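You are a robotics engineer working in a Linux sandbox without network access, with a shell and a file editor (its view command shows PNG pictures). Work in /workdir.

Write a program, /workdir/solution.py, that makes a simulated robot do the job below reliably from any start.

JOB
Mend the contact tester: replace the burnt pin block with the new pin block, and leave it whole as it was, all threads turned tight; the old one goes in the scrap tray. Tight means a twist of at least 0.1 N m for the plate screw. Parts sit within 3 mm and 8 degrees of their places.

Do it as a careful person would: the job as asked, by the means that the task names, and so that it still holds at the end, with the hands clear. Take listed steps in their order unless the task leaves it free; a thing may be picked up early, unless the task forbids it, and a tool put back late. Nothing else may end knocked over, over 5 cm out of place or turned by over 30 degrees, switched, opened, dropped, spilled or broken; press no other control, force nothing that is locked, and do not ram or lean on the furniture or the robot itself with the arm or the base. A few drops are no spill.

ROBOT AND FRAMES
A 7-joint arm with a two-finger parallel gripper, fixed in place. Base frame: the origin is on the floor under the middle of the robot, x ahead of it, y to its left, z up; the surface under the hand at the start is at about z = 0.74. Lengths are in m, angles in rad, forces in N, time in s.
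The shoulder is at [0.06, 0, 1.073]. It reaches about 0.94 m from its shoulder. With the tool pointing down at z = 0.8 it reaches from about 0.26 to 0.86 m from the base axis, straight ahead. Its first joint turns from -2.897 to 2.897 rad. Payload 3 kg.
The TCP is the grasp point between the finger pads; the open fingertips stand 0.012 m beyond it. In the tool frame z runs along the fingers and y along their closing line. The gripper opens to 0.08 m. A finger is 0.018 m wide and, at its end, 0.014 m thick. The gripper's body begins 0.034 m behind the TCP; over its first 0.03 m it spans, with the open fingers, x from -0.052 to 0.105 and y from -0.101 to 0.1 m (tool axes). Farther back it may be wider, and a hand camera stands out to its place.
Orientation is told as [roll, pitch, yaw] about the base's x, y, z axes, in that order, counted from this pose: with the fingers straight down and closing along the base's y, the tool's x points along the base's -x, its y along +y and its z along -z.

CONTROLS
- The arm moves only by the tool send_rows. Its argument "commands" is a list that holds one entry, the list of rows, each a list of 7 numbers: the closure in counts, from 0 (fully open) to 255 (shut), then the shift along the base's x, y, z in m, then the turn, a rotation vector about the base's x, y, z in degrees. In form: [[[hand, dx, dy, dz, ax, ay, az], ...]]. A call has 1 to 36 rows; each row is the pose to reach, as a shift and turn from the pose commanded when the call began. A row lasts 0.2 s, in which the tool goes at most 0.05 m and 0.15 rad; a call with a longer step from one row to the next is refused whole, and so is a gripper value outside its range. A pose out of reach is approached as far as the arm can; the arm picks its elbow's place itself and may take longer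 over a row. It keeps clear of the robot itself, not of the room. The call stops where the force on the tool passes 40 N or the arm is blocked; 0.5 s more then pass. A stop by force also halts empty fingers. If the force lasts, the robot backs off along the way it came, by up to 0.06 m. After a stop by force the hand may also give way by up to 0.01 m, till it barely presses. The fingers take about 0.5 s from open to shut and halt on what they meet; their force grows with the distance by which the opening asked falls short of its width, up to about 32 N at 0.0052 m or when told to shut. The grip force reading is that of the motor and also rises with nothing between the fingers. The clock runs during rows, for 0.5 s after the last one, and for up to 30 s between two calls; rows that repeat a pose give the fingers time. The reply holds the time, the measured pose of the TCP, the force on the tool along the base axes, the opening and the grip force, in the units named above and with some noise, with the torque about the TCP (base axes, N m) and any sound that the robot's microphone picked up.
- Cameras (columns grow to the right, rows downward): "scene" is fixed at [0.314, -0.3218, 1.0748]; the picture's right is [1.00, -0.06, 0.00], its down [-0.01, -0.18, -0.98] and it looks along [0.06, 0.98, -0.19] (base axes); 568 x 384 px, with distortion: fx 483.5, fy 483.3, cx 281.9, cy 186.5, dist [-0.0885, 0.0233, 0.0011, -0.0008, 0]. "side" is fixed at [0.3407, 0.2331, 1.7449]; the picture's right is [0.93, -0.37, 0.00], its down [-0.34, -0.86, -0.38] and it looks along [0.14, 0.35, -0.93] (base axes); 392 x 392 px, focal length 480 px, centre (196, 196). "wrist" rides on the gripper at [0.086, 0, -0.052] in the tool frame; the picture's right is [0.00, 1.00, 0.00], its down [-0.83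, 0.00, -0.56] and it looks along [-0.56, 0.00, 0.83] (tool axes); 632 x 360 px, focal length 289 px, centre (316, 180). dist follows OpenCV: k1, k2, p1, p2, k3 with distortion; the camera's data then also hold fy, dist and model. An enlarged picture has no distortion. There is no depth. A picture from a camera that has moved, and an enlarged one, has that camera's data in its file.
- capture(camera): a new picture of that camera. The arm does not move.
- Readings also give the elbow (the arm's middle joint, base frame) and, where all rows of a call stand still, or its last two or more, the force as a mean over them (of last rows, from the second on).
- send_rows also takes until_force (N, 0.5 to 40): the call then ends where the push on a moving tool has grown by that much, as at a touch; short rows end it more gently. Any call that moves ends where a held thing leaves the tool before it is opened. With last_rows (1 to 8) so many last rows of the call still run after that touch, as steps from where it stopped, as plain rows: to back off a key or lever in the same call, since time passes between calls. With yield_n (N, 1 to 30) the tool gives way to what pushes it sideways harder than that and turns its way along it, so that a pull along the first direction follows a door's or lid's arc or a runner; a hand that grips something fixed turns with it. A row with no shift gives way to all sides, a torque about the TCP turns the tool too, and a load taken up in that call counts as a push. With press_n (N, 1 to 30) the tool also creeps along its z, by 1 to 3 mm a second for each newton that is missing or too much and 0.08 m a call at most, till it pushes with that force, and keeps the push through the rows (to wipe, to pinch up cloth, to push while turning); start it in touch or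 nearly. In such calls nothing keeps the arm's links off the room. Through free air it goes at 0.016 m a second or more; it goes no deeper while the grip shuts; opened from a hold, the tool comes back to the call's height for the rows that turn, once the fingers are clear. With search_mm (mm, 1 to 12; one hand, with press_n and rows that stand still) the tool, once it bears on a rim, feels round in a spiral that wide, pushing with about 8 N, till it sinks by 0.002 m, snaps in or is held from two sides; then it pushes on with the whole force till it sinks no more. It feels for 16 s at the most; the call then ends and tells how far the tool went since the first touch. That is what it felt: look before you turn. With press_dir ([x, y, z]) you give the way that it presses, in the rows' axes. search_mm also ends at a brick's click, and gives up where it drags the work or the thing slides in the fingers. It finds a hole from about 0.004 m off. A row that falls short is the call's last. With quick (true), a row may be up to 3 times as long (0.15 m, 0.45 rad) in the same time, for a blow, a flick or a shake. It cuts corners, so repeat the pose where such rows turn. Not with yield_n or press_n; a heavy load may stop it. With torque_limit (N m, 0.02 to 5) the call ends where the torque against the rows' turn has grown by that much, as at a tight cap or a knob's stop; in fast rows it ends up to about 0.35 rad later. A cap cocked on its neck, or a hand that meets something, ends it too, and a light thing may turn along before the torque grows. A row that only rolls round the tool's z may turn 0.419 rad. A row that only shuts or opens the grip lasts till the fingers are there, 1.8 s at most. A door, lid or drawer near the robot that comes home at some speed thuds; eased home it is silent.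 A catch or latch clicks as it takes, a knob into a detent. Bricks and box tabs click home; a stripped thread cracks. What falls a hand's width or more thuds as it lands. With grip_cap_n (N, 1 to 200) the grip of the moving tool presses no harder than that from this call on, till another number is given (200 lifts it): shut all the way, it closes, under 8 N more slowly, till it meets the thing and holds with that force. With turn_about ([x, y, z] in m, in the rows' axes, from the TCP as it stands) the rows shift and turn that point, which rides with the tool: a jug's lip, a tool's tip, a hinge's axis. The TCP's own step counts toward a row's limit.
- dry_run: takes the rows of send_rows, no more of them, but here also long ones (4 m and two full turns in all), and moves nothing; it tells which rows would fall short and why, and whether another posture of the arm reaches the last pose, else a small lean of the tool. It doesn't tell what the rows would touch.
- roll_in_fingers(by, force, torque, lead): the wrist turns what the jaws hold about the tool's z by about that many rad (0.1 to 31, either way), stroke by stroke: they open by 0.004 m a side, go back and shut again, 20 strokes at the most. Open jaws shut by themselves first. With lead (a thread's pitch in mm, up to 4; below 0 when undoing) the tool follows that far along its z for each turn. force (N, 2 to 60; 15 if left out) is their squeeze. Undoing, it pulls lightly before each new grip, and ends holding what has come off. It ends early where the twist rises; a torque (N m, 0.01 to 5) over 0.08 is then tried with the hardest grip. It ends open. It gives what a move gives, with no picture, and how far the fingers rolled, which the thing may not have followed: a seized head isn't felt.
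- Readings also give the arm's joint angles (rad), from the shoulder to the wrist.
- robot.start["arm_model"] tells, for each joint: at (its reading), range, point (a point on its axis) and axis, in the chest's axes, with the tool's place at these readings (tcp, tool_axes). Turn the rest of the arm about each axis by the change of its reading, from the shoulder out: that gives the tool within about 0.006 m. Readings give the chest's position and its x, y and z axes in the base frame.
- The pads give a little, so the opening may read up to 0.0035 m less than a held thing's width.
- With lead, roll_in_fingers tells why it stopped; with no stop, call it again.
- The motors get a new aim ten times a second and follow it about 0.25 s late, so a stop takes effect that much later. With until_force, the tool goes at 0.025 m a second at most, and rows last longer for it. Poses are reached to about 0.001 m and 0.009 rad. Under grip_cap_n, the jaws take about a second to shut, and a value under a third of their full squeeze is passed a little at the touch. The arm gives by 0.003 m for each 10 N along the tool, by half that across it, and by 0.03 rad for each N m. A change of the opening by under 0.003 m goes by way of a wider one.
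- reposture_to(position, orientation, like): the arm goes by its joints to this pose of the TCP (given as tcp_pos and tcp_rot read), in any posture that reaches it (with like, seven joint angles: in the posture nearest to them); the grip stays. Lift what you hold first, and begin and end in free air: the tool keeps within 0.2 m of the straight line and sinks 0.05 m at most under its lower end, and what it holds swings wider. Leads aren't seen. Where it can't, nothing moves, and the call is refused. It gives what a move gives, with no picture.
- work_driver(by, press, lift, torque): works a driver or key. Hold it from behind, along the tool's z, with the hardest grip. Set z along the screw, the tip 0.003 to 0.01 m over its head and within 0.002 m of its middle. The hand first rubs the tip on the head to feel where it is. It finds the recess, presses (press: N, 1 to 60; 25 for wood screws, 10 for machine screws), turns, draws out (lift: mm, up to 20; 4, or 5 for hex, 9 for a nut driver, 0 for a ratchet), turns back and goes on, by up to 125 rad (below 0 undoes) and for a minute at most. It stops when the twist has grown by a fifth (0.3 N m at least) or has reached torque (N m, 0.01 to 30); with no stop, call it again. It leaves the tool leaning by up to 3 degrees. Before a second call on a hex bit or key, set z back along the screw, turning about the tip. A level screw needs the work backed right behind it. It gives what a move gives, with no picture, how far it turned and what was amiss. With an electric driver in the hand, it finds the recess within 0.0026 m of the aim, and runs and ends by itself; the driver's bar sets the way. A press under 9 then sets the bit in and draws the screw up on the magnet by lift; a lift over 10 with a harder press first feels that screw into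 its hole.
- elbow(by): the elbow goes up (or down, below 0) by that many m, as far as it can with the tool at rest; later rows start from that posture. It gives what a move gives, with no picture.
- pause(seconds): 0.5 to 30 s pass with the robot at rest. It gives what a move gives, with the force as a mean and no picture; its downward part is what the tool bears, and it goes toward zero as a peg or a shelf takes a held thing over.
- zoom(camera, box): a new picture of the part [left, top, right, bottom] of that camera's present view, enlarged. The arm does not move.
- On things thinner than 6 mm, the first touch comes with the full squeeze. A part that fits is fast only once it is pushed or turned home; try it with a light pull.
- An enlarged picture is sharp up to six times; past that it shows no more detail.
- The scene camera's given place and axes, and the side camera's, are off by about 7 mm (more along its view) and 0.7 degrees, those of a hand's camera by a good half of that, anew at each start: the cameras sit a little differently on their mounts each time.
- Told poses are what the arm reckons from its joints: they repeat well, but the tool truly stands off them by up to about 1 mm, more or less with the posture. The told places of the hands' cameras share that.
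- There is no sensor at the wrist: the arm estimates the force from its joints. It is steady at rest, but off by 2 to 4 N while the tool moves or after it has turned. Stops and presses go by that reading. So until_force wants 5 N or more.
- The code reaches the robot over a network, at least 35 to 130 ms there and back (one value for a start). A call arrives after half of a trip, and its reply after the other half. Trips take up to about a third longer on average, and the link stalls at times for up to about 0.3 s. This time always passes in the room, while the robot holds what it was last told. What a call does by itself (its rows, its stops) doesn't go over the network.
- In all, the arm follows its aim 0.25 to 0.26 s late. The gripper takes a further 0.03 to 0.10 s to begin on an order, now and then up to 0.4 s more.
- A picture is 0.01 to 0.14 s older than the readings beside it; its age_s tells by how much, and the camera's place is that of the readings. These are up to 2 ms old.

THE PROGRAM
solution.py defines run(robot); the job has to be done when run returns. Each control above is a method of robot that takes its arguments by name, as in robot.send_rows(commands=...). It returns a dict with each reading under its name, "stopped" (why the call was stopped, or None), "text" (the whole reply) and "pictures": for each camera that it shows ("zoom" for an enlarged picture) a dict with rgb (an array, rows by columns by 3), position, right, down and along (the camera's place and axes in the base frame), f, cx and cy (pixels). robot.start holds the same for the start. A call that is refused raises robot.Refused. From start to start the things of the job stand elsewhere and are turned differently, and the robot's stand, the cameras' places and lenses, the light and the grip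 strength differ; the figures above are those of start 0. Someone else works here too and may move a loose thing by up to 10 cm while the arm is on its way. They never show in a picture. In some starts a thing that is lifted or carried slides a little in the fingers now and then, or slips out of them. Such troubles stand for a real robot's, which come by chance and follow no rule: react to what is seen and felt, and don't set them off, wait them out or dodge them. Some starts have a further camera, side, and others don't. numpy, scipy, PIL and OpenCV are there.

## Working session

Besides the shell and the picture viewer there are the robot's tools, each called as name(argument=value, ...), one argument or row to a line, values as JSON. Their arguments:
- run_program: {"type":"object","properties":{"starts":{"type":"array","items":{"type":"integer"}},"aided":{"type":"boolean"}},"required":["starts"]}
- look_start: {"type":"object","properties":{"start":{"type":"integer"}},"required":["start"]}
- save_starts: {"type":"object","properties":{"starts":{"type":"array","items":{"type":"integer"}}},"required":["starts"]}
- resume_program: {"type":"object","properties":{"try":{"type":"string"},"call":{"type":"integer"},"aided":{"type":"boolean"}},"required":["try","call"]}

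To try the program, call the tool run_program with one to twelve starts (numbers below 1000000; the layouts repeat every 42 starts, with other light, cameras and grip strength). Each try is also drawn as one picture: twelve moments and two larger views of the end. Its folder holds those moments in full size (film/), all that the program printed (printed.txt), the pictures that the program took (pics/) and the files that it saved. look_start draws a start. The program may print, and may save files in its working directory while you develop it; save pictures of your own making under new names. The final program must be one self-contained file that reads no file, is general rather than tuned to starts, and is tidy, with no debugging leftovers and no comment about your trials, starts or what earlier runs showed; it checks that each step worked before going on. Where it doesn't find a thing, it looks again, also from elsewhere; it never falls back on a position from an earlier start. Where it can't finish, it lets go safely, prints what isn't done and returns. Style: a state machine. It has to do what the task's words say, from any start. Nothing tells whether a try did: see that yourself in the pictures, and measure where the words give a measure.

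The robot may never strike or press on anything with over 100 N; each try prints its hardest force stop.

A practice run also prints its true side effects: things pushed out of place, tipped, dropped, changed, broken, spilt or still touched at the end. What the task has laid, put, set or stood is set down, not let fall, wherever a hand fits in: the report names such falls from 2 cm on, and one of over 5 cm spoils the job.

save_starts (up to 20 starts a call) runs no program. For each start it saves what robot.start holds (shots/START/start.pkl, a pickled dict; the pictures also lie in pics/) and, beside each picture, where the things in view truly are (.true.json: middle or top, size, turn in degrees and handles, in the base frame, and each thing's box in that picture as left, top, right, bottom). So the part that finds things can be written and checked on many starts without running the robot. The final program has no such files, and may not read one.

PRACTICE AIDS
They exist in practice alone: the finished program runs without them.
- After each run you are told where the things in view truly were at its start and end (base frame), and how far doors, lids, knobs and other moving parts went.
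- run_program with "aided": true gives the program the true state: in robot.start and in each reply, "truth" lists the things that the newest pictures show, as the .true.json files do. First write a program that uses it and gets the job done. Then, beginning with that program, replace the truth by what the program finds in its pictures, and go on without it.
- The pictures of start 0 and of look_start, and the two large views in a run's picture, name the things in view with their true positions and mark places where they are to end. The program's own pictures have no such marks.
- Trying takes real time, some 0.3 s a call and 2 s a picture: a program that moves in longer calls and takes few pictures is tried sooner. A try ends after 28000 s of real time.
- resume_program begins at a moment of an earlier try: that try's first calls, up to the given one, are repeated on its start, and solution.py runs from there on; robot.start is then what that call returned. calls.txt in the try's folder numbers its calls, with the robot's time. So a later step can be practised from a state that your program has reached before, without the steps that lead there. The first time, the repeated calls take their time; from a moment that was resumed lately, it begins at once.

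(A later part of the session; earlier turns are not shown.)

```bash
cd /workdir && ls && wc -l src/*.py && cat build.sh && cat src/00_head.py src/10_shape.py src/20_hand.py
```

```text
L
M
build.sh
dev
mont.py
pics
runs
shots
solution.py
src
start0
summ.py
  122 src/00_head.py
  137 src/10_shape.py
  170 src/20_hand.py
  251 src/30_view.py
  140 src/40_things.py
  211 src/50_scene.py
  135 src/60_pilot.py
  160 src/65_lookout.py
  134 src/70_handler.py
  264 src/80_driver.py
  305 src/90_job.py
 2029 total
#!/bin/bash
cd /workdir; cat src/*.py > solution.py; [ "$1" = final ] || cat dev/wrap.py $1 >> solution.py
cd /tmp && python -c "exec(open('/workdir/solution.py').read())" && echo built
"""Mend the contact tester: swap its burnt pin block for the new one.

The job runs as a state machine (class Job). Things are located by fitting their edges in
the wrist camera's pictures. A pose is a 4 x 4 matrix in the base frame, lengths are in m.
"""
from collections import namedtuple
from contextlib import suppress
from enum import Enum
from functools import cached_property, lru_cache
from itertools import product

import cv2
import numpy as np
from scipy.spatial.transform import Rotation

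DEG = np.pi / 180
MM = 0.001
TABLE = 0.74
SHOULDER = np.array([0.06, 0.0, 1.073])
REACH, WIDEST = 0.94, 0.08


class Setback(Exception):
    """A step did not have the result it should have."""


class Awkward(Setback):
    """A thing lies so that no grasp serves."""

    def __init__(self, thing):
        super().__init__(f"there is no way to take hold of the {thing.name} as it lies")
        self.thing = thing


# ---------------------------------------------------------------- poses

def shift(x=0.0, y=0.0, z=0.0):
    pose = np.eye(4)
    pose[:3, 3] = x, y, z
    return pose


def turn(x=0.0, y=0.0, z=0.0):
    pose = np.eye(4)
    pose[:3, :3] = cv2.Rodrigues(np.array([x, y, z], float))[0]
    return pose


def flat(x, y, z, yaw):
    return shift(x, y, z) @ turn(z=yaw)


def nudge(six):
    return shift(*six[:3]) @ turn(*six[3:6])


def inv(pose):
    back = np.eye(4)
    back[:3, :3] = pose[:3, :3].T
    back[:3, 3] = -pose[:3, :3].T @ pose[:3, 3]
    return back


def apply(pose, points):
    return np.asarray(points, float) @ pose[:3, :3].T + pose[:3, 3]


def place_of(pose):
    return pose[:3, 3].copy()


def moved_to(pose, place):
    return shift(*(place - place_of(pose))) @ pose


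def raised(pose, height):
    return shift(z=height) @ pose


def swung(pose, about, yaw):
    return flat(*about, yaw) @ shift(*-about) @ pose


def rotvec(pose):
    return Rotation.from_matrix(pose[:3, :3]).as_rotvec()


def yaw_of(pose):
    """The turn about the vertical that remains once the pose's lean is taken out."""
    return np.arctan2(pose[1, 0] - pose[0, 1], pose[0, 0] + pose[1, 1])


def tilt_of(pose):
    return np.arccos(np.clip(pose[2, 2], -1, 1))


def bearing_of(place):
    return np.arctan2(place[1] - SHOULDER[1], place[0] - SHOULDER[0])


def wrap(angle, period=2 * np.pi):
    return (angle + period / 2) % period - period / 2


def norm(vectors):
    return np.linalg.norm(vectors, axis=-1)


def unit(vectors):
    return vectors / (norm(vectors)[..., None] + 1e-12)


def spread(span, step):
    """Evenly spaced values from -span to span, with zero among them."""
    count = int(np.ceil(span / step - 1e-9))
    return np.linspace(-span, span, 2 * count + 1) if count else np.zeros(1)


def grid(span_x, span_y, step):
    return np.array(list(product(spread(span_x, step), spread(span_y, step), [0.0])))


# ---------------------------------------------------------------- shapes

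class Shape:
    """A rigid thing, given in mm.

    boxes: (x0, x1, y0, y1, z0, z1), then the radii of the level and the upright edges, if any;
    rods: upright (x, y, radius, z0, z1);
    rings: rims of holes (x, y, radius, z, +1 if seen from above or -1 if from below);
    lines: level edges (x0, y0, x1, y1, z, +1 or -1 likewise), with a wall's face to their right;
    bulk: boxes (x0, x1, y0, y1, z0, z1) that take up room but show no edges.
    """

    def __init__(self, boxes=(), rods=(), rings=(), lines=(), bulk=(), step=2.5):
        self.boxes = np.array([(*box, 0, 0)[:8] for box in boxes], float).reshape(-1, 8) * MM
        self.rods = np.array(rods, float).reshape(-1, 5) * MM
        self.solids = np.vstack([self.boxes[:, :6], np.array(bulk, float).reshape(-1, 6) * MM])
        self.step = step * MM
        self.hulls = np.array([*self.solids, *[(x - r, x + r, y - r, y + r, z0, z1)
                                               for x, y, r, z0, z1 in self.rods]])
        self.low, self.high = self.hulls[:, 0::2].min(0), self.hulls[:, 1::2].max(0)
        self.middle, self.radius = (self.low + self.high) / 2, norm(self.high - self.low) / 2
        self.corners = np.array(list(product(*zip(self.low, self.high))))
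        rings = np.array(rings, float).reshape(-1, 5) * [MM, MM, MM, MM, 1]
        lines = np.array(lines, float).reshape(-1, 6) * [MM, MM, MM, MM, MM, 1]
        self.holes = np.unique(rings[:, :2], axis=0)
        self.rims = np.array([*self._box_rims(), *self._round_rims(rings),
                               *self._line_rims(lines)]).reshape(-1, 13)
        self._flanks = np.array([(x, y, z, side * radius) for x, y, radius, z0, z1 in self.rods
                                 for z in self._along(z0, z1) for side in (1, -1)]).reshape(-1, 4)

    # A rim sample is its place, its direction, the normals of its two faces and its radius.

    def _along(self, start, end):
        count = max(2, int(np.linalg.norm(end - start) / self.step))
        return np.linspace(start, end, count + 2)[1:-1]

    def _box_rims(self):
        axes = np.eye(3)
        for box, a in product(self.boxes, range(3)):
            radius, corner = box[6:] if a < 2 else box[:5:-1]
            ends = box[:6].reshape(3, 2) + np.outer(np.where(axes[a], corner, radius), [1, -1])
            b, c = (a + 1) % 3, (a + 2) % 3
            for along, i, j in product(self._along(*ends[a]), (0, 1), (0, 1)):
                point = axes[a] * along + axes[b] * ends[b, i] + axes[c] * ends[c, j]
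                yield [*point, *axes[a], *axes[b] * (2 * i - 1), *axes[c] * (2 * j - 1), radius]

    def _round_rims(self, rings):
        circles = [(*ring, 0) for ring in rings]
        for x, y, radius, z0, z1 in self.rods:
            circles += [(x, y, radius, z0, -1, 1), (x, y, radius, z1, 1, 1)]
        for x, y, radius, z, facing, outer in circles:
            count = max(16, int(2 * np.pi * radius / self.step))
            for angle in np.arange(count) * 2 * np.pi / count:
                c, s = np.cos(angle), np.sin(angle)
                yield [x + radius * c, y + radius * s, z, -s, c, 0,
                       0, 0, facing, c * outer, s * outer, 0, 0]

    def _line_rims(self, lines):
        for x0, y0, x1, y1, z, facing in lines:
            c, s = unit(np.array([x1 - x0, y1 - y0]))
            for point in self._along(np.array([x0, y0, z]), np.array([x1, y1, z])):
                yield [*point, c, s, 0, 0, 0, facing, s, -c, 0, 0]

    def edges(self, eye):
        """The points and directions of the edges that face the eye."""
        point, tangent, one, two, radius = np.split(self.rims, [3, 6, 9, 12], axis=1)
        sight = unit(eye - point)
        sees_one, sees_two = (sight * one).sum(1) > 0.02, (sight * two).sum(1) > 0.02
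        inner = sees_one & sees_two
        outward = unit(np.cross(tangent, sight))
        outward *= np.sign((outward * (one + two)).sum(1))[:, None]
        outward[inner] = unit(one + two)[inner]
        sharp = (sees_one | sees_two) & ~(inner & (radius[:, 0] > 1.5 * MM))
        toward = (eye - self._flanks[:, :3]) * [1, 1, 0]
        size = self._flanks[:, 3:]
        near = np.clip(np.abs(size) / (norm(toward)[:, None] + 1e-9), 0, 1)
        across = np.cross([0, 0, 1.0], unit(toward)) * np.sqrt(1 - near ** 2)
        flank = self._flanks[:, :3] + size * across + np.abs(size) * near * unit(toward)
        flank = flank[near[:, 0] < 1]
        return (np.vstack([(point + radius * outward)[sharp], flank]),
                np.vstack([tangent[sharp], np.tile([0, 0, 1.0], (len(flank), 1))]))

    def hides(self, eye, points, grow):
        """Which of the points lie behind this shape, seen from the eye."""
        ray = eye - points
        ray = np.where(np.abs(ray) < 1e-9, 1e-9, ray)

        def crosses(low, high):
            one, two = (low - points) / ray, (high - points) / ray
            enter, leave = np.minimum(one, two).max(1), np.maximum(one, two).min(1)
            return (enter < leave) & (leave > 0) & (enter < 1)

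        hidden = np.zeros(len(points), bool)
        if not crosses(self.low - grow, self.high + grow).any():
            return hidden
        for box in self.boxes:
            margin = grow - 0.45 * box[7]
            hidden |= crosses(box[0:6:2] - margin, box[1:6:2] + margin)
        for x, y, radius, z0, z1 in self.rods:
            offset = points[:, :2] - [x, y]
            a, b = (ray[:, :2] ** 2).sum(1), (ray[:, :2] * offset).sum(1)
            square = b * b - a * ((offset ** 2).sum(1) - (radius + grow) ** 2)
            root = np.sqrt(np.maximum(square, 0))
            ends = (np.array([[z0 - grow], [z1 + grow]]) - points[:, 2]) / ray[:, 2]
            enter = np.maximum((-b - root) / a, ends.min(0))
            leave = np.minimum((-b + root) / a, ends.max(0))
            hidden |= (square > 0) & (enter < leave) & (leave > 0) & (enter < 1)
        return hidden

    def distance(self, points):
        """How far each point is from the shape; zero or less inside it."""
        nearest = np.full(len(points), np.inf)
        for box in self.solids:
            outside = np.maximum(box[0::2] - points, points - box[1::2])
            nearest = np.minimum(nearest, norm(np.maximum(outside, 0)) + np.minimum(outside.max(1), 0))
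        for x, y, radius, z0, z1 in self.rods:
            outside = np.column_stack([norm(points[:, :2] - [x, y]) - radius,
                                       np.maximum(z0 - points[:, 2], points[:, 2] - z1)])
            nearest = np.minimum(nearest, norm(np.maximum(outside, 0)) + np.minimum(outside.max(1), 0))
        return nearest

    @lru_cache(maxsize=None)
    def skin(self, spacing):
        """Points spread over the shape's surface."""
        def ticks(low, high):
            return np.linspace(low, high, int(np.ceil((high - low) / spacing)) + 1)

        points = []
        for box in self.solids:
            grid = np.array(list(product(*[ticks(*ends) for ends in box.reshape(3, 2)])))
            points += list(grid[((grid == box[0::2]) | (grid == box[1::2])).any(1)])
        for x, y, radius, z0, z1 in self.rods:
            points += [(x + radius * np.cos(arc / radius), y + radius * np.sin(arc / radius), z)
                       for arc, z in product(ticks(0, 2 * np.pi * radius), ticks(z0, z1))]
        return np.array(points)


# ---------------------------------------------------------------- the hand and its reach

DOWN = np.diag([-1.0, 1.0, -1.0, 1.0])
CAMERA_PITCH = 34.22 * DEG
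CAMERA_PLACE = np.array([0.0864, 0.0, -0.0517])
CAMERA = shift(*CAMERA_PLACE) @ turn(y=-CAMERA_PITCH) @ turn(z=90 * DEG)
PALM = Shape(rods=[(0, 0, 46, -150, -105)],
             bulk=[(-20, 20, -102, 102, -60, -35), (-28, 28, -102, 102, -105, -60), (-31, 31, -86, 0, -141, -105),
                   (-8, 8, 0, 100, -122, -105), (-52, -28, -16, 16, -81, -47), (76, 112, -14, 14, -84, -47),
                   (28, 90, -6, 6, -100, -68)])
WRIST = Shape(rods=[(0, 0, 55, -280, -150)])


@lru_cache(maxsize=None)
def fingers(opening_mm, room=0):
    inner = opening_mm / 2
    return Shape([(-half - room, half + room, *sorted([side * inner, side * (inner + thick + room)]), z0, z1)
                  for half, thick, z0, z1 in [(9, 14, -6, 12), (10, 21, -18, -6), (11, 27, -35, -18)]
                  for side in (1, -1)], step=50)


@lru_cache(maxsize=None)
def hand_spheres(opening_mm, room):
    """The hand as points in the tool frame, each with the room that it needs round it."""
    parts = [(fingers(opening_mm, room).skin(5 * MM), 0.0),
             (PALM.skin(10 * MM), 3.5 * MM), (WRIST.skin(20 * MM), 12 * MM)]
    return (np.vstack([points for points, _ in parts]),
            np.concatenate([np.full(len(points), need) for points, need in parts]))


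def hand_pose(place, yaw, tilt=0.0):
    """Fingers down, camera behind as seen along the yaw; a tilt points the fingers ahead."""
    return flat(*place, yaw) @ turn(y=-tilt) @ DOWN


def camera_pose(place, yaw, pitch):
    """The hand pose that puts the camera at a place, looking ahead by pitch from straight down."""
    return hand_pose(place, yaw, pitch - CAMERA_PITCH) @ shift(*-CAMERA_PLACE)


def hand_yaw(pose):
    """The hand's yaw, counted the way round that the last joint can turn."""
    middle = bearing_of(place_of(pose)) + 45 * DEG
    return middle + wrap(yaw_of(pose @ DOWN) - middle)


def in_reach(pose, spare=0.0):
    shoulder = apply(inv(pose), SHOULDER) + [0, 0, 0.207]
    stretch = np.hypot(norm(shoulder[:2]) - 0.088, shoulder[2])
    twist = hand_yaw(pose) - bearing_of(place_of(pose))
    return 0.24 < stretch < 0.7175 - spare and -100 * DEG < twist < 190 * DEG


def drawn_in(pose, distance):
    bearing = bearing_of(place_of(pose))
    return shift(-distance * np.cos(bearing), -distance * np.sin(bearing)) @ pose


def between(start, end, fractions):
    """Poses on the straight way from one hand pose to another."""
    def split(pose):
        yaw = hand_yaw(pose)
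        return np.array([*place_of(pose), yaw, *rotvec(turn(z=-yaw) @ pose @ DOWN)])

    first, last = split(start), split(end)
    return [flat(*mix[:4]) @ turn(*mix[4:]) @ DOWN for mix in first + np.outer(fractions, last - first)]


def steps_between(start, end, stride, swing):
    middle = between(start, end, [0.5])[0]
    angle = norm(rotvec(inv(start) @ middle)) + norm(rotvec(inv(middle) @ end))
    return max(1, int(np.ceil(max(norm(place_of(end) - place_of(start)) / stride, angle / swing))))


class Arm:
    """Moves the arm, keeps its latest readings and carries the held thing's pose along."""

    ROW_TIME, MOST_ROWS = 0.2, 36
    RISE, SINK, CREEP = 0.025, 0.015, 0.004

    def __init__(self, robot):
        self.robot = robot
        self.held, self.hold = None, None
        self.bias = self.lag = np.eye(4)
        self.read(robot.start)
        self.gap = self.opening

    def read(self, reply):
        turned = Rotation.from_euler("xyz", reply["tcp_rot"]).as_rotvec()
        self.told = shift(*reply["tcp_pos"]) @ turn(*turned) @ DOWN
        self.force = np.array(reply["ft_force"], float)
        self.twist = reply["wrist_torque"][2]
        self.opening, self.clock = reply["opening"], reply["time_s"]
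        self.stopped = reply.get("stopped")
        self.reckon(self.bias @ self.told)

    def reckon(self, pose):
        """Takes this as the hand's pose, and counts later readings from it."""
        self.pose, self.bias = pose, pose @ inv(self.told)
        if self.held:
            self.held.pose = pose @ self.hold

    @property
    def aim(self):
        """The pose that the motors were last given; the hand lags a little behind it."""
        return self.pose @ self.lag

    def miss(self, pose):
        """How far the hand is from a pose; a turn counts as it would 0.1 m from the fingers."""
        return norm(place_of(pose) - place_of(self.pose)) + 0.1 * norm(rotvec(inv(pose) @ self.pose))

    def send(self, poses, **options):
        """Runs through the poses, one to a row. Tells whether nothing stopped it."""
        closure = round(255 * (1 - np.clip(self.gap / WIDEST, 0, 1)))
        for first in range(0, len(poses), self.MOST_ROWS):
            some, aim = poses[first:first + self.MOST_ROWS], self.aim
            rows = [[closure, *(place_of(pose) - place_of(aim)).tolist(), *(rotvec(pose @ inv(aim)) / DEG).tolist()]
                    for pose in some]
            self.read(self.robot.send_rows(commands=[rows], **options))
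            arrived = not self.stopped and "press_n" not in options and self.miss(some[-1]) < 1.6 * MM
            self.lag = inv(self.pose) @ between(self.pose, some[-1], [0.75 * arrived])[0]
            if self.held and self.opening < self.gap + 1.5 * MM:
                lost, self.held = self.held, None
                lost.lose()
                self.grip(self.gap + 7 * MM)
                raise Setback(f"the {lost.name} is no longer in the fingers")
            if self.stopped:
                return False
        return True

    def follow(self, waypoints, speed):
        """Goes through free air from waypoint to waypoint, starting and ending each leg gently."""
        poses = [self.aim]
        for end in waypoints:
            count = steps_between(poses[-1], end, speed * self.ROW_TIME, 0.12)
            pace = np.cumsum([0.5] + [1] * (count - 1) + [0.4, 0.1])
            poses += between(poses[-1], end, pace / pace[-1])
        if not self.send(poses[1:]) or self.miss(waypoints[-1]) > 8 * MM:
            raise Setback(f"the hand did not arrive ({self.stopped or 'it fell short'})")

    def settle(self, pose):
        """Takes up a pose close by with care."""
        for _ in range(2):
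            if self.miss(pose) > 1.3 * MM:
                self.follow([pose], 0.03)

    def feel(self, end, force=10, creep=4 * MM):
        """Goes slowly to a pose, slower still at the end, or as far as a firm touch."""
        rest, rising = self.force, end[2, 3] > self.pose[2, 3] + 5 * MM
        for _ in range(6):
            before, way = self.miss(end), norm(place_of(end) - place_of(self.pose))
            poses = [self.aim]
            brake = between(self.pose, end, [1 - creep / max(way, creep, 1e-9)])[0]
            for stop, speed in [(brake, self.RISE if rising else self.SINK), (end, self.CREEP)]:
                count = steps_between(poses[-1], stop, speed * self.ROW_TIME, 0.1)
                poses += between(poses[-1], stop, np.arange(1, count + 1) / count)
            if self.send(poses[1:], until_force=force):
                return True
            if norm(self.force - rest) > 0.8 * force or before - self.miss(end) < 0.2 * MM:
                break
        return False

    def grip(self, gap):
        self.gap = gap
        self.send([self.aim] * 2)

    def press(self, force, rows):
        return self.send([self.aim] * rows, press_n=force, press_dir=[0, 0, -1])
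```

```bash
cd /workdir && cat src/30_view.py src/40_things.py
```

```text
# ---------------------------------------------------------------- pictures

# Each colour is a range of log(red / green) and of log(green / blue), counted from the table's.
COLOURS = {
    "blue": (-3.0, -0.35, -3.0, -0.5),
    "red": (0.42, 4.0, -0.7, 0.5),
    "green": (-4.0, -0.4, 0.0, 3.0),
    "gold": (0.04, 0.42, 0.3, 4.0),
    "brown": (0.1, 0.42, 0.08, 0.8),
}
DIRECTIONS = 12


def chroma(rgb):
    return -np.diff(np.log(rgb + 6), axis=-1)


def direction_of(normals):
    return np.rint(np.arctan2(normals[..., 1], normals[..., 0]) * DIRECTIONS / np.pi).astype(int) % DIRECTIONS


class View:
    """One picture of the wrist camera, with the poses at which it was taken."""

    def __init__(self, picture, mount, tint, opening):
        self.rgb = cv2.GaussianBlur(np.asarray(picture["rgb"], np.float32), (0, 0), 0.8)
        self.size = np.array(self.rgb.shape[1::-1])
        self.focal = picture["f"]
        self.centre = np.array([picture["cx"], picture["cy"]]) - 0.5
        axes = np.column_stack([picture[name] for name in ("right", "down", "along")])
        self.told = shift(*picture["position"]) @ turn(*rotvec(axes))
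        self.pose = self.told @ mount
        self.tint = tint
        self.tool = self.told @ inv(CAMERA)
        self.fingers = fingers(round(opening / MM))

    def project(self, points):
        local = apply(inv(self.pose), points)
        return self.centre + self.focal * local[..., :2] / np.maximum(local[..., 2:], 1e-3)

    def cast(self, pixels, height):
        """Where the pixels' lines of sight pass a height."""
        slope = (np.asarray(pixels, float) - self.centre) / self.focal
        ray = slope @ self.pose[:3, :2].T + self.pose[:3, 2]
        return place_of(self.pose) + ray * (height - self.pose[2, 3]) / np.minimum(ray[..., 2:], -0.01)

    def shows(self, pixels, border=3):
        return ((pixels >= border) & (pixels <= self.size - 1 - border)).all(-1)

    def index(self, pixels):
        whole = np.clip(np.rint(pixels), 0, self.size - 1).astype(int)
        return whole[..., 1], whole[..., 0]

    def coloured(self, colour):
        tone = chroma(self.rgb) - self.tint
        return ((tone > COLOURS[colour][0::2]) & (tone < COLOURS[colour][1::2])).all(-1)

    def covered(self, bodies, grow):
        """The pixels that the bodies, each a shape and its pose, take up."""
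        mask = np.zeros(self.rgb.shape[:2], np.uint8)
        for shape, pose in bodies:
            for box in shape.hulls:
                corners = list(product(*(box.reshape(3, 2) + [-grow, grow])))
                pixels = np.clip(self.project(apply(pose, corners)), -1e4, 1e4)
                cv2.fillConvexPoly(mask, cv2.convexHull(np.rint(pixels).astype(np.int32)), 1)
        return mask > 0

    @cached_property
    def gradient(self):
        """The strength and the direction of the change of colour at each pixel."""
        gx, gy = (cv2.Sobel(self.rgb, -1, *order, scale=1 / 8) for order in ((1, 0), (0, 1)))
        xx, xy, yy = (cv2.GaussianBlur((a * b).sum(-1), (0, 0), 0.7)
                      for a, b in ((gx, gx), (gx, gy), (gy, gy)))
        return np.sqrt(np.hypot(xx - yy, 2 * xy)), np.arctan2(2 * xy, xx - yy) / 2

    @cached_property
    def grain(self):
        return max(0.5, float(np.percentile(self.gradient[0], 40)))

    @cached_property
    def crispness(self):
        """How far the gradient stands out from that round it; the edges of shadows hardly do."""
        return self.gradient[0] - cv2.GaussianBlur(self.gradient[0], (0, 0), 2)

    @cached_property
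    def edges(self):
        strength, angle = self.gradient
        gx, gy = ((strength * part(angle) * 20 / self.grain).astype(np.int16) for part in (np.cos, np.sin))
        return (cv2.Canny(gx, gy, 45, 75, L2gradient=True) > 0) & (self.crispness > 0.6 * self.grain)

    def distance_to(self, edges):
        """For each of several directions, how far each pixel is from an edge that runs that way."""
        maps = []
        for angle in np.arange(DIRECTIONS) * np.pi / DIRECTIONS:
            alike = edges & (np.abs(wrap(self.gradient[1] - angle, np.pi)) < 18 * DEG)
            maps.append(cv2.distanceTransform((~alike).astype(np.uint8), cv2.DIST_L2, 3))
        return np.array(maps)

    @cached_property
    def edge_distance(self):
        return self.distance_to(self.edges)

    def traced(self, bodies):
        """The pixels on the edges of the bodies, and on the fingers."""
        mask = self.covered([(self.fingers, self.tool)], MM).astype(np.uint8)
        for body in bodies:
            points, pixels, normals = self.outline(*body, [other for other in bodies if other is not body])
            strokes = normals[:, ::-1] * [-1, 1] * body[0].step * self.focal / norm(points - place_of(self.pose))[:, None]
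            cv2.polylines(mask, np.rint(np.stack([pixels - strokes, pixels + strokes], 1)).astype(np.int32), False, 1, 3)
        return mask > 0

    def outline(self, shape, pose, screens):
        """The edge points of a shape that this picture shows: places, pixels and normals."""
        eye = place_of(self.pose)
        points, tangents = shape.edges(apply(inv(pose), eye))
        points, tangents = apply(pose, points), tangents @ pose[:3, :3].T
        seen = np.flatnonzero(self.shows(self.project(points)))
        for screen, at, grow in [(shape, pose, -0.1 * MM), (self.fingers, self.tool, 0.3 * MM),
                                 *[(*body, -0.3 * MM) for body in screens]]:
            back = inv(at)
            seen = seen[~screen.hides(apply(back, eye), apply(back, points[seen]), grow)]
        pixels = self.project(points[seen])
        along = unit(self.project(points[seen] + tangents[seen] * 1e-4) - pixels)
        return points[seen], pixels, along[:, ::-1] * [-1, 1]

    def edge_offsets(self, pixels, normals, reach):
        """How far along each normal the likeliest edge lies, and whether there is one."""
        if not len(pixels):
            return np.zeros(0), np.zeros(0, bool)
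        steps = np.arange(-reach - 1, reach + 1.1, 0.5)
        across = pixels[:, None] + normals[:, None] * steps[:, None]
        sideways = normals[:, None, ::-1] * [1, -1]
        profile = sum(cv2.remap(self.rgb, (across + side * sideways).astype(np.float32), None,
                                cv2.INTER_CUBIC, borderMode=cv2.BORDER_REPLICATE)
                      for side in (-2.4, -1.2, 0, 1.2, 2.4)) / 5
        slope = norm(profile[:, 2:] - profile[:, :-2])
        before, peak, after, steps = slope[:, :-2], slope[:, 1:-1], slope[:, 2:], steps[2:-2]
        merit = np.sqrt(peak) * np.exp(-1.5 * (steps / reach) ** 2)
        merit *= (peak > before) & (peak >= after) & (peak > 1.8 * self.grain)
        best = np.arange(len(pixels)), merit.argmax(1)
        bend = np.minimum((before - 2 * peak + after)[best], -1e-6)
        return steps[best[1]] + 0.25 * (before - after)[best] / bend, merit[best] > 0

    def support(self, shape, pose, screens):
        """The share of a shape's edges that the picture bears out; all directions count alike."""
        _, pixels, normals = self.outline(shape, pose, screens)
        offsets, found = self.edge_offsets(pixels, normals, 3)
        at = self.index(pixels + normals * offsets[:, None])
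        askew = np.abs(wrap(self.gradient[1][at] - np.arctan2(normals[:, 1], normals[:, 0]), np.pi))
        found &= (np.abs(offsets) < 1.3) & (askew < 25 * DEG) & (self.crispness[at] > 0.3 * self.grain)
        facing = len(shape.edges(apply(inv(pose), place_of(self.pose)))[0])
        borne, whole = (np.linalg.det(some.T @ some) for some in (normals[found], normals))
        return np.sqrt(max(borne, 0) / (whole + 1)) * min(1, 3 * len(pixels) / facing)

    def search(self, shape, poses, offsets, step, screens):
        """Tries each pose at each offset. Gives each at its best offset, the best first."""
        ranked = []
        for pose in poses:
            points, _, normals = self.outline(shape, pose, screens)
            if len(points) < 8:
                continue
            some = slice(None, None, len(points) // 150 * 2 + 1)
            pixels = self.project(points[some] + offsets[:, None])
            distance = self.edge_distance[(direction_of(normals[some]), *self.index(pixels))]
            leeway = 2 + step * self.focal / norm(points.mean(0) - place_of(self.pose))
            score = (np.clip(1 - distance / leeway, 0, 1) * self.shows(pixels)).mean(1)
            ranked.append((score.max(), shift(*offsets[score.argmax()]) @ pose))
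        return [pose for _, pose in sorted(ranked, key=lambda entry: -entry[0])]


def blobs(mask, least):
    """The connected patches of a mask as lists of pixels, the largest first."""
    _, labels, stats, _ = cv2.connectedComponentsWithStats(mask.astype(np.uint8))
    areas = stats[:, cv2.CC_STAT_AREA]
    return [np.argwhere(labels == label)[:, ::-1] for label in np.argsort(-areas)
            if label and areas[label] >= least]


def slack(x=0.0, y=0.0, z=0.0, roll=0.0, pitch=0.0, yaw=0.0):
    """How far a fit may well move a pose, in mm and degrees."""
    return np.array([x * MM, y * MM, z * MM, roll * DEG, pitch * DEG, yaw * DEG])


def fit(views, shape, pose, freedom, screens=(), pivot=None, reaches=(6, 4, 3, 2), mount=slack()):
    """Moves a pose till the shape's edges lie on those in the pictures.

    It moves along and about the pivot's axes. With slack for the mount, the views move too.
    """
    pivot = shift(*place_of(pose)) if pivot is None else pivot
    local, cameras = inv(pivot) @ pose, [view.pose for view in views]
    scale, change = np.concatenate([freedom, mount]), np.zeros(12)
    frame = pivot
    for reach in reaches:
        slopes, misses = [], []
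        for view in views:
            points, pixels, normals = view.outline(shape, frame @ local, screens)
            offsets, found = view.edge_offsets(pixels, normals, reach)
            seen = apply(inv(view.pose), points)
            pull = np.column_stack([normals, -(normals * seen[:, :2]).sum(1) / seen[:, 2]])
            pull *= view.focal / seen[:, 2:]
            push = pull @ (inv(frame) @ view.pose)[:3, :3].T
            slopes.append(np.hstack([push, np.cross(apply(inv(frame), points), push),
                                     -pull, -np.cross(seen, pull)])[found] * scale)
            misses.append(offsets[found])
        slopes, misses, step = np.vstack(slopes), np.concatenate(misses), np.zeros(12)
        for width in np.geomspace(reach, reach / 3, 8):
            weight = (1 + ((misses - slopes @ step) / width) ** 2) ** -2 * (2 / reach) ** 2
            step = np.linalg.solve(slopes.T @ (slopes * weight[:, None]) + np.eye(12),
                                   slopes.T @ (weight * misses) - change)
        change += step
        frame = pivot @ nudge(change[:6] * freedom)
        for view, camera in zip(views, cameras):
            view.pose = camera @ nudge(change[6:] * mount)
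    return frame @ local


class Eye:
    """Takes pictures with the wrist camera, whose seat on the hand is off by the mount."""

    PIXEL = 0.25 * MM

    def __init__(self, robot, arm):
        self.robot, self.arm = robot, arm
        self.mount, self.tint = np.eye(4), np.array([0.03, 0.16])
        self.sample = robot.start["pictures"]["wrist"]

    def develop(self, picture):
        view = View(picture, self.mount, self.tint, self.arm.opening)
        self.arm.reckon(view.tool)
        return view

    def wide(self):
        return self.develop(self.robot.capture(camera="wrist")["pictures"]["wrist"])

    def coloured_places(self, colour, height):
        """Where the fixed camera sees a colour, if what shows it lies at this height."""
        view = View(self.robot.capture(camera="scene")["pictures"]["scene"], np.eye(4), self.tint, WIDEST)
        return view.cast(np.argwhere(view.coloured(colour))[:, ::-1], height)

    def close(self, points):
        """An enlarged picture that takes in the points."""
        lens = View(self.sample, self.mount, self.tint, self.arm.opening)
        lens.pose = self.arm.pose @ CAMERA @ self.mount
        pixels = np.clip(lens.project(points), 0, lens.size)
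        finest = self.PIXEL * lens.focal / norm(points.mean(0) - place_of(lens.pose))
        size = lens.size * np.clip(max(*np.ptp(pixels, axis=0) / lens.size, finest), 0.2, 1)
        corner = np.clip((pixels.max(0) + pixels.min(0) - size) / 2, 0, lens.size - size)
        box = np.rint([*corner, *(corner + size)]).astype(int).tolist()
        return self.develop(self.robot.zoom(camera="wrist", box=box)["pictures"]["zoom"])


# ---------------------------------------------------------------- the things, in mm

POST_X, POCKET_X = 72, 23.5
POCKET_Z, KEEPER_Z, SPACER_Z, NEST_Z, POST_TOP, SCREW_Z = 40, 56, 64, 78, 82, 88
SHANK, SCREW_HEAD, SCREW_TRAVEL = 16, 4, 6
TRAY_FLOOR, RACK_FLOOR, RACK_TOP = 4, 6, 70
BAR_Z, BAR_IN, BAR_OUT = 102.5, 21, 31


def both_sides(x0, x1, y0, y1, z0, z1):
    return [(x0, x1, y0, y1, z0, z1), (x0, x1, -y1, -y0, z0, z1)]


def nest_boxes(z):
    return [(-86, 86, -29, 29, z, z + 10), (-59.2, -55.1, -16.1, 16.1, z + 10, z + 19),
            *both_sides(16.1, 38.3, 24.6, 28.7, z + 10, z + 19),
            *both_sides(-50.1, -27.8, 24.6, 28.7, z + 10, z + 19),
            *both_sides(53.3, 59.4, 13, 24.1, z + 10, z + 25)]


def walls(half_x, half_y, thick, z0, z1, x=0):
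    return [(x - half_x, x - half_x + thick, -half_y, half_y, z0, z1),
            (x + half_x - thick, x + half_x, -half_y, half_y, z0, z1),
            (x - half_x, x + half_x, -half_y, thick - half_y, z0, z1),
            (x - half_x, x + half_x, half_y - thick, half_y, z0, z1)]


def rim(half_x, half_y, corner, z, facing):
    sides = [(corner - half_x, -half_y, half_x - corner, -half_y),
             (half_x, corner - half_y, half_x, half_y - corner)]
    return [(*np.multiply(side, sign), z, facing) for side in sides for sign in (1, -1)]


CASE = (-100, 100, -55, 55, 0, POCKET_Z, 2, 2)
WHOLE_TESTER = Shape([CASE, (-86, 86, -20, 20, KEEPER_Z, SPACER_Z), *nest_boxes(NEST_Z)],
                     rings=[(POCKET_X, 0, 7, SCREW_Z, 1)], step=3)
BASE = Shape([CASE], rods=[(x, 0, *size) for x in (POST_X, -POST_X)
                           for size in [(9, POCKET_Z, KEEPER_Z), (6, KEEPER_Z, POST_TOP - 0.5)]],
             bulk=[*walls(16.5, 22.5, 3.9, POCKET_Z, POCKET_Z + 6, POCKET_X), (-118, 118, -10, 10, 0, 7)])
NEST = Shape(nest_boxes(0), rings=[(POCKET_X, 0, 7, 10, 1)],
             bulk=[(x - 5, x + 5, -5, 5, 10, 20) for x in (POST_X, -POST_X)])
KEEPER = Shape([(-86, 86, -20, 20, 0, 8)],
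               rings=[(x, 0, radius, z, facing) for z, facing in [(8, 1), (0, -1)]
                      for x, radius in [(POST_X, 6.5), (-POST_X, 6.5), (POCKET_X, 7)]])
SPACER = Shape(rods=[(0, 0, 10.35, 0.3, 14)], rings=[(0, 0, 7.2, 14, 1), (0, 0, 7.2, 0.3, -1)], step=1.5)
BLOCK = Shape([(-12, 12, -18, 18, 0, 16, 1, 1)], bulk=[(-3, 3, -4.5, 4.5, 16, 36)], step=1.5)
PINS = Shape([(-2, 2, -3.3, 3.3, 17, 35.5)], step=1.5)
HEAD = Shape(rods=[(0, 0, 5.5, 0, 2.6)], step=1)
SCREW = Shape(rods=[(0, 0, 2.5, 0.3, SHANK), (0, 0, 5.5, SHANK, SHANK + 3)], step=0.8)
TRAY = Shape(lines=[*rim(45, 37.5, 12, 24, 1), *rim(44, 36.5, 12, 1, -1)],
             bulk=[*walls(45, 37.5, 4, 0, 25), (-45, 45, -37, 37, 0, TRAY_FLOOR)])
STAND = Shape([(-36, 36, -18, 18, 0, 8, 1, 1)], rods=[(x, 0, 4.85, 8, 18) for x in (18, -18)])
LEAFLET = Shape([(-210, 210, 0, 297, -2, 0)], step=6,
                lines=[(-200, 130, 200, 130, 0, 1), *[(x, 8, x, 250, 0, 1) for x in (-101, 0, 101)]])
DRIVER = Shape([(-20.6, 20.6, -20.5, 20.5, 112.2, 219.9, 4.5, 5)],
               rods=[(0, 0, 14.4, 94, 112), (0, 0, 3.25, 10, 84)], bulk=[(-1, 1, -1, 1, 0, 10)])
RACK_BLOCK = (-52.5, 137.5, -35, 35, 0, RACK_TOP)
RACK = Shape([RACK_BLOCK], rings=[(0, 0, 5.3, RACK_TOP, 1)], bulk=[(66, 106, -20, 20, RACK_TOP, 198)], step=4)
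FULL_RACK = Shape([RACK_BLOCK, (-20.6, 20.6, -20.5, 20.5, 118, 226, 4.5, 5)], step=4)


def grasps(width, yaws, tip_height, tilts, alongs=(0,), cost=0.0):
    """Ways to hold a thing from above, each as (cost, hand pose in the thing's frame, width).

    The fingertips end tip_height over the thing's foot, a distance along from its middle.
    """
    for yaw, tilt, along in product(np.multiply(yaws, DEG), np.multiply(tilts, DEG), alongs):
        height = tip_height + 12 * np.cos(tilt) + 9 * abs(np.sin(tilt))
        place = np.array([along * np.cos(yaw % np.pi), along * np.sin(yaw % np.pi), height]) * MM
        yield cost + 3 * abs(tilt) + 0.1 * abs(along), hand_pose(place, yaw, tilt), width * MM


TILTS = (0, *np.outer((8, 15, 25, 35, 45, 55, 65, 75, 90, 105, 120, 135), (1, -1)).flat)
NEST_GRASPS = [*grasps(58, (0, 180), 1.5, TILTS[:5], (-6,)), *grasps(58, (0, 180), 5, TILTS[:7], (-6,), 0.5)]
KEEPER_GRASPS = [*grasps(40, (0, 180), 1.2, TILTS[:5], (-4,)), *grasps(40, (0, 180), 3, TILTS[:7], (-4,), 0.5)]
SPACER_GRASPS = [*grasps(20, range(0, 360, 45), 1.5, TILTS, (0, 3.5, -3.5, 6, -6)),
                 *grasps(20, range(0, 360, 45), 5, TILTS[:5], cost=0.5),
                 *[(3.0, shift(z=7 * MM) @ turn(z=roll * DEG) @ turn(x=side * np.pi / 2) @ shift(z=-5 * MM), 14 * MM)
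                   for roll, side in product(range(0, 360, 15), (1, -1))]]
CORNER_TO_CORNER = [base + side * angle for base, side, angle in product((0, 180), (1, -1), (26, 34, 42))]
BLOCK_GRASPS = [grasp for tip_height, cost in [(2, 0.0), (8.3, 0.1)] for grasp in
                [*grasps(24, (90, 270), tip_height, TILTS, (0, 6, -6, 11, -11), cost),
                 *grasps(36, (0, 180), tip_height, TILTS, (0, 6, -6), cost + 0.3),
                 *grasps(42.5, CORNER_TO_CORNER, tip_height, TILTS[:7], cost=cost + 4.0)]]
BLOCK_GRASPS += grasps(24, (90, 270), 10, range(-30, 31, 3), (12, -12), 2.0)
SCREW_GRASPS = [(0.02 * abs(tilt - 79) + 0.1 * abs(x),
                 hand_pose((0, 0, (SHANK + 1.5) * MM), -side * np.pi / 2, side * tilt * DEG)
                 @ shift(-side * x * MM, 0, -7.7 * MM), 11 * MM)
                for side, tilt, x in product((1, -1), (0, 45, 55, 65, 79, 93, 103, 113), (0, -3, 6.5, -6.5))]
SCREW_GRASPS += [(3 + 0.1 * abs(x), shift(z=10 * MM) @ turn(x=-79 * DEG) @ hand_pose((x * MM, 0, 9 * MM), yaw), 20 * MM)
                 for yaw, x in product((0, np.pi), (0, 5, -5))]
DRIVER_GRASPS = [(0.03 * tilt, hand_pose((0, 0, 199 * MM), yaw * DEG, tilt * DEG), 42 * MM)
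                 for yaw in range(0, 360, 90) for tilt in (*range(0, 44, 4), 48, 56, 64)]


UPRIGHT, ON_SIDE, ON_END, OVERTURNED = np.eye(4), turn(y=90 * DEG), turn(x=90 * DEG), turn(x=np.pi)


class Thing:
    """Something on the table; its pose is None while it is not known.

    It looks the same after a turn by its period, it can lie on the table in each of its rests,
    its colour is centred on its core, and its mark is a detail that tells its top from its foot.
    """

    def __init__(self, name, shape, colour=None, period=360, holds=(), rests=(UPRIGHT,), core=None, mark=None):
        self.name, self.shape, self.colour, self.mark = name, shape, colour, mark
        self.period = period * DEG
        self.grasps = holds
        self.rests = [self.resting(rest) for rest in rests]
        self.core = shape.hulls[0].reshape(3, 2).mean(1) if core is None else np.array(core) * MM
        self.pose = None
        self.last_place = None

    def resting(self, turned):
        return raised(turned, -self.lowest(turned))

    def lowest(self, pose):
        return apply(pose, self.shape.skin(self.shape.radius / 8))[:, 2].min()

    def reversals(self, pose):
        """The poses in which the thing's body takes up the same room, turned over or end for end."""
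        return [pose @ shift(*self.core) @ turn(*axis) @ shift(*-self.core) for axis in np.pi * np.eye(3)]

    def centred(self, grasp):
        """What becomes of a grasp once the fingers have shut."""
        return grasp @ shift(y=apply(inv(grasp), self.core)[1])

    def lose(self):
        if self.pose is not None:
            self.pose, self.last_place = None, self.middle()

    def middle(self):
        return apply(self.pose, self.core)

    def box(self, margin, pose=None):
        corners = self.shape.corners + margin * np.sign(self.shape.corners - self.shape.middle)
        return apply(self.pose if pose is None else pose, corners)
```

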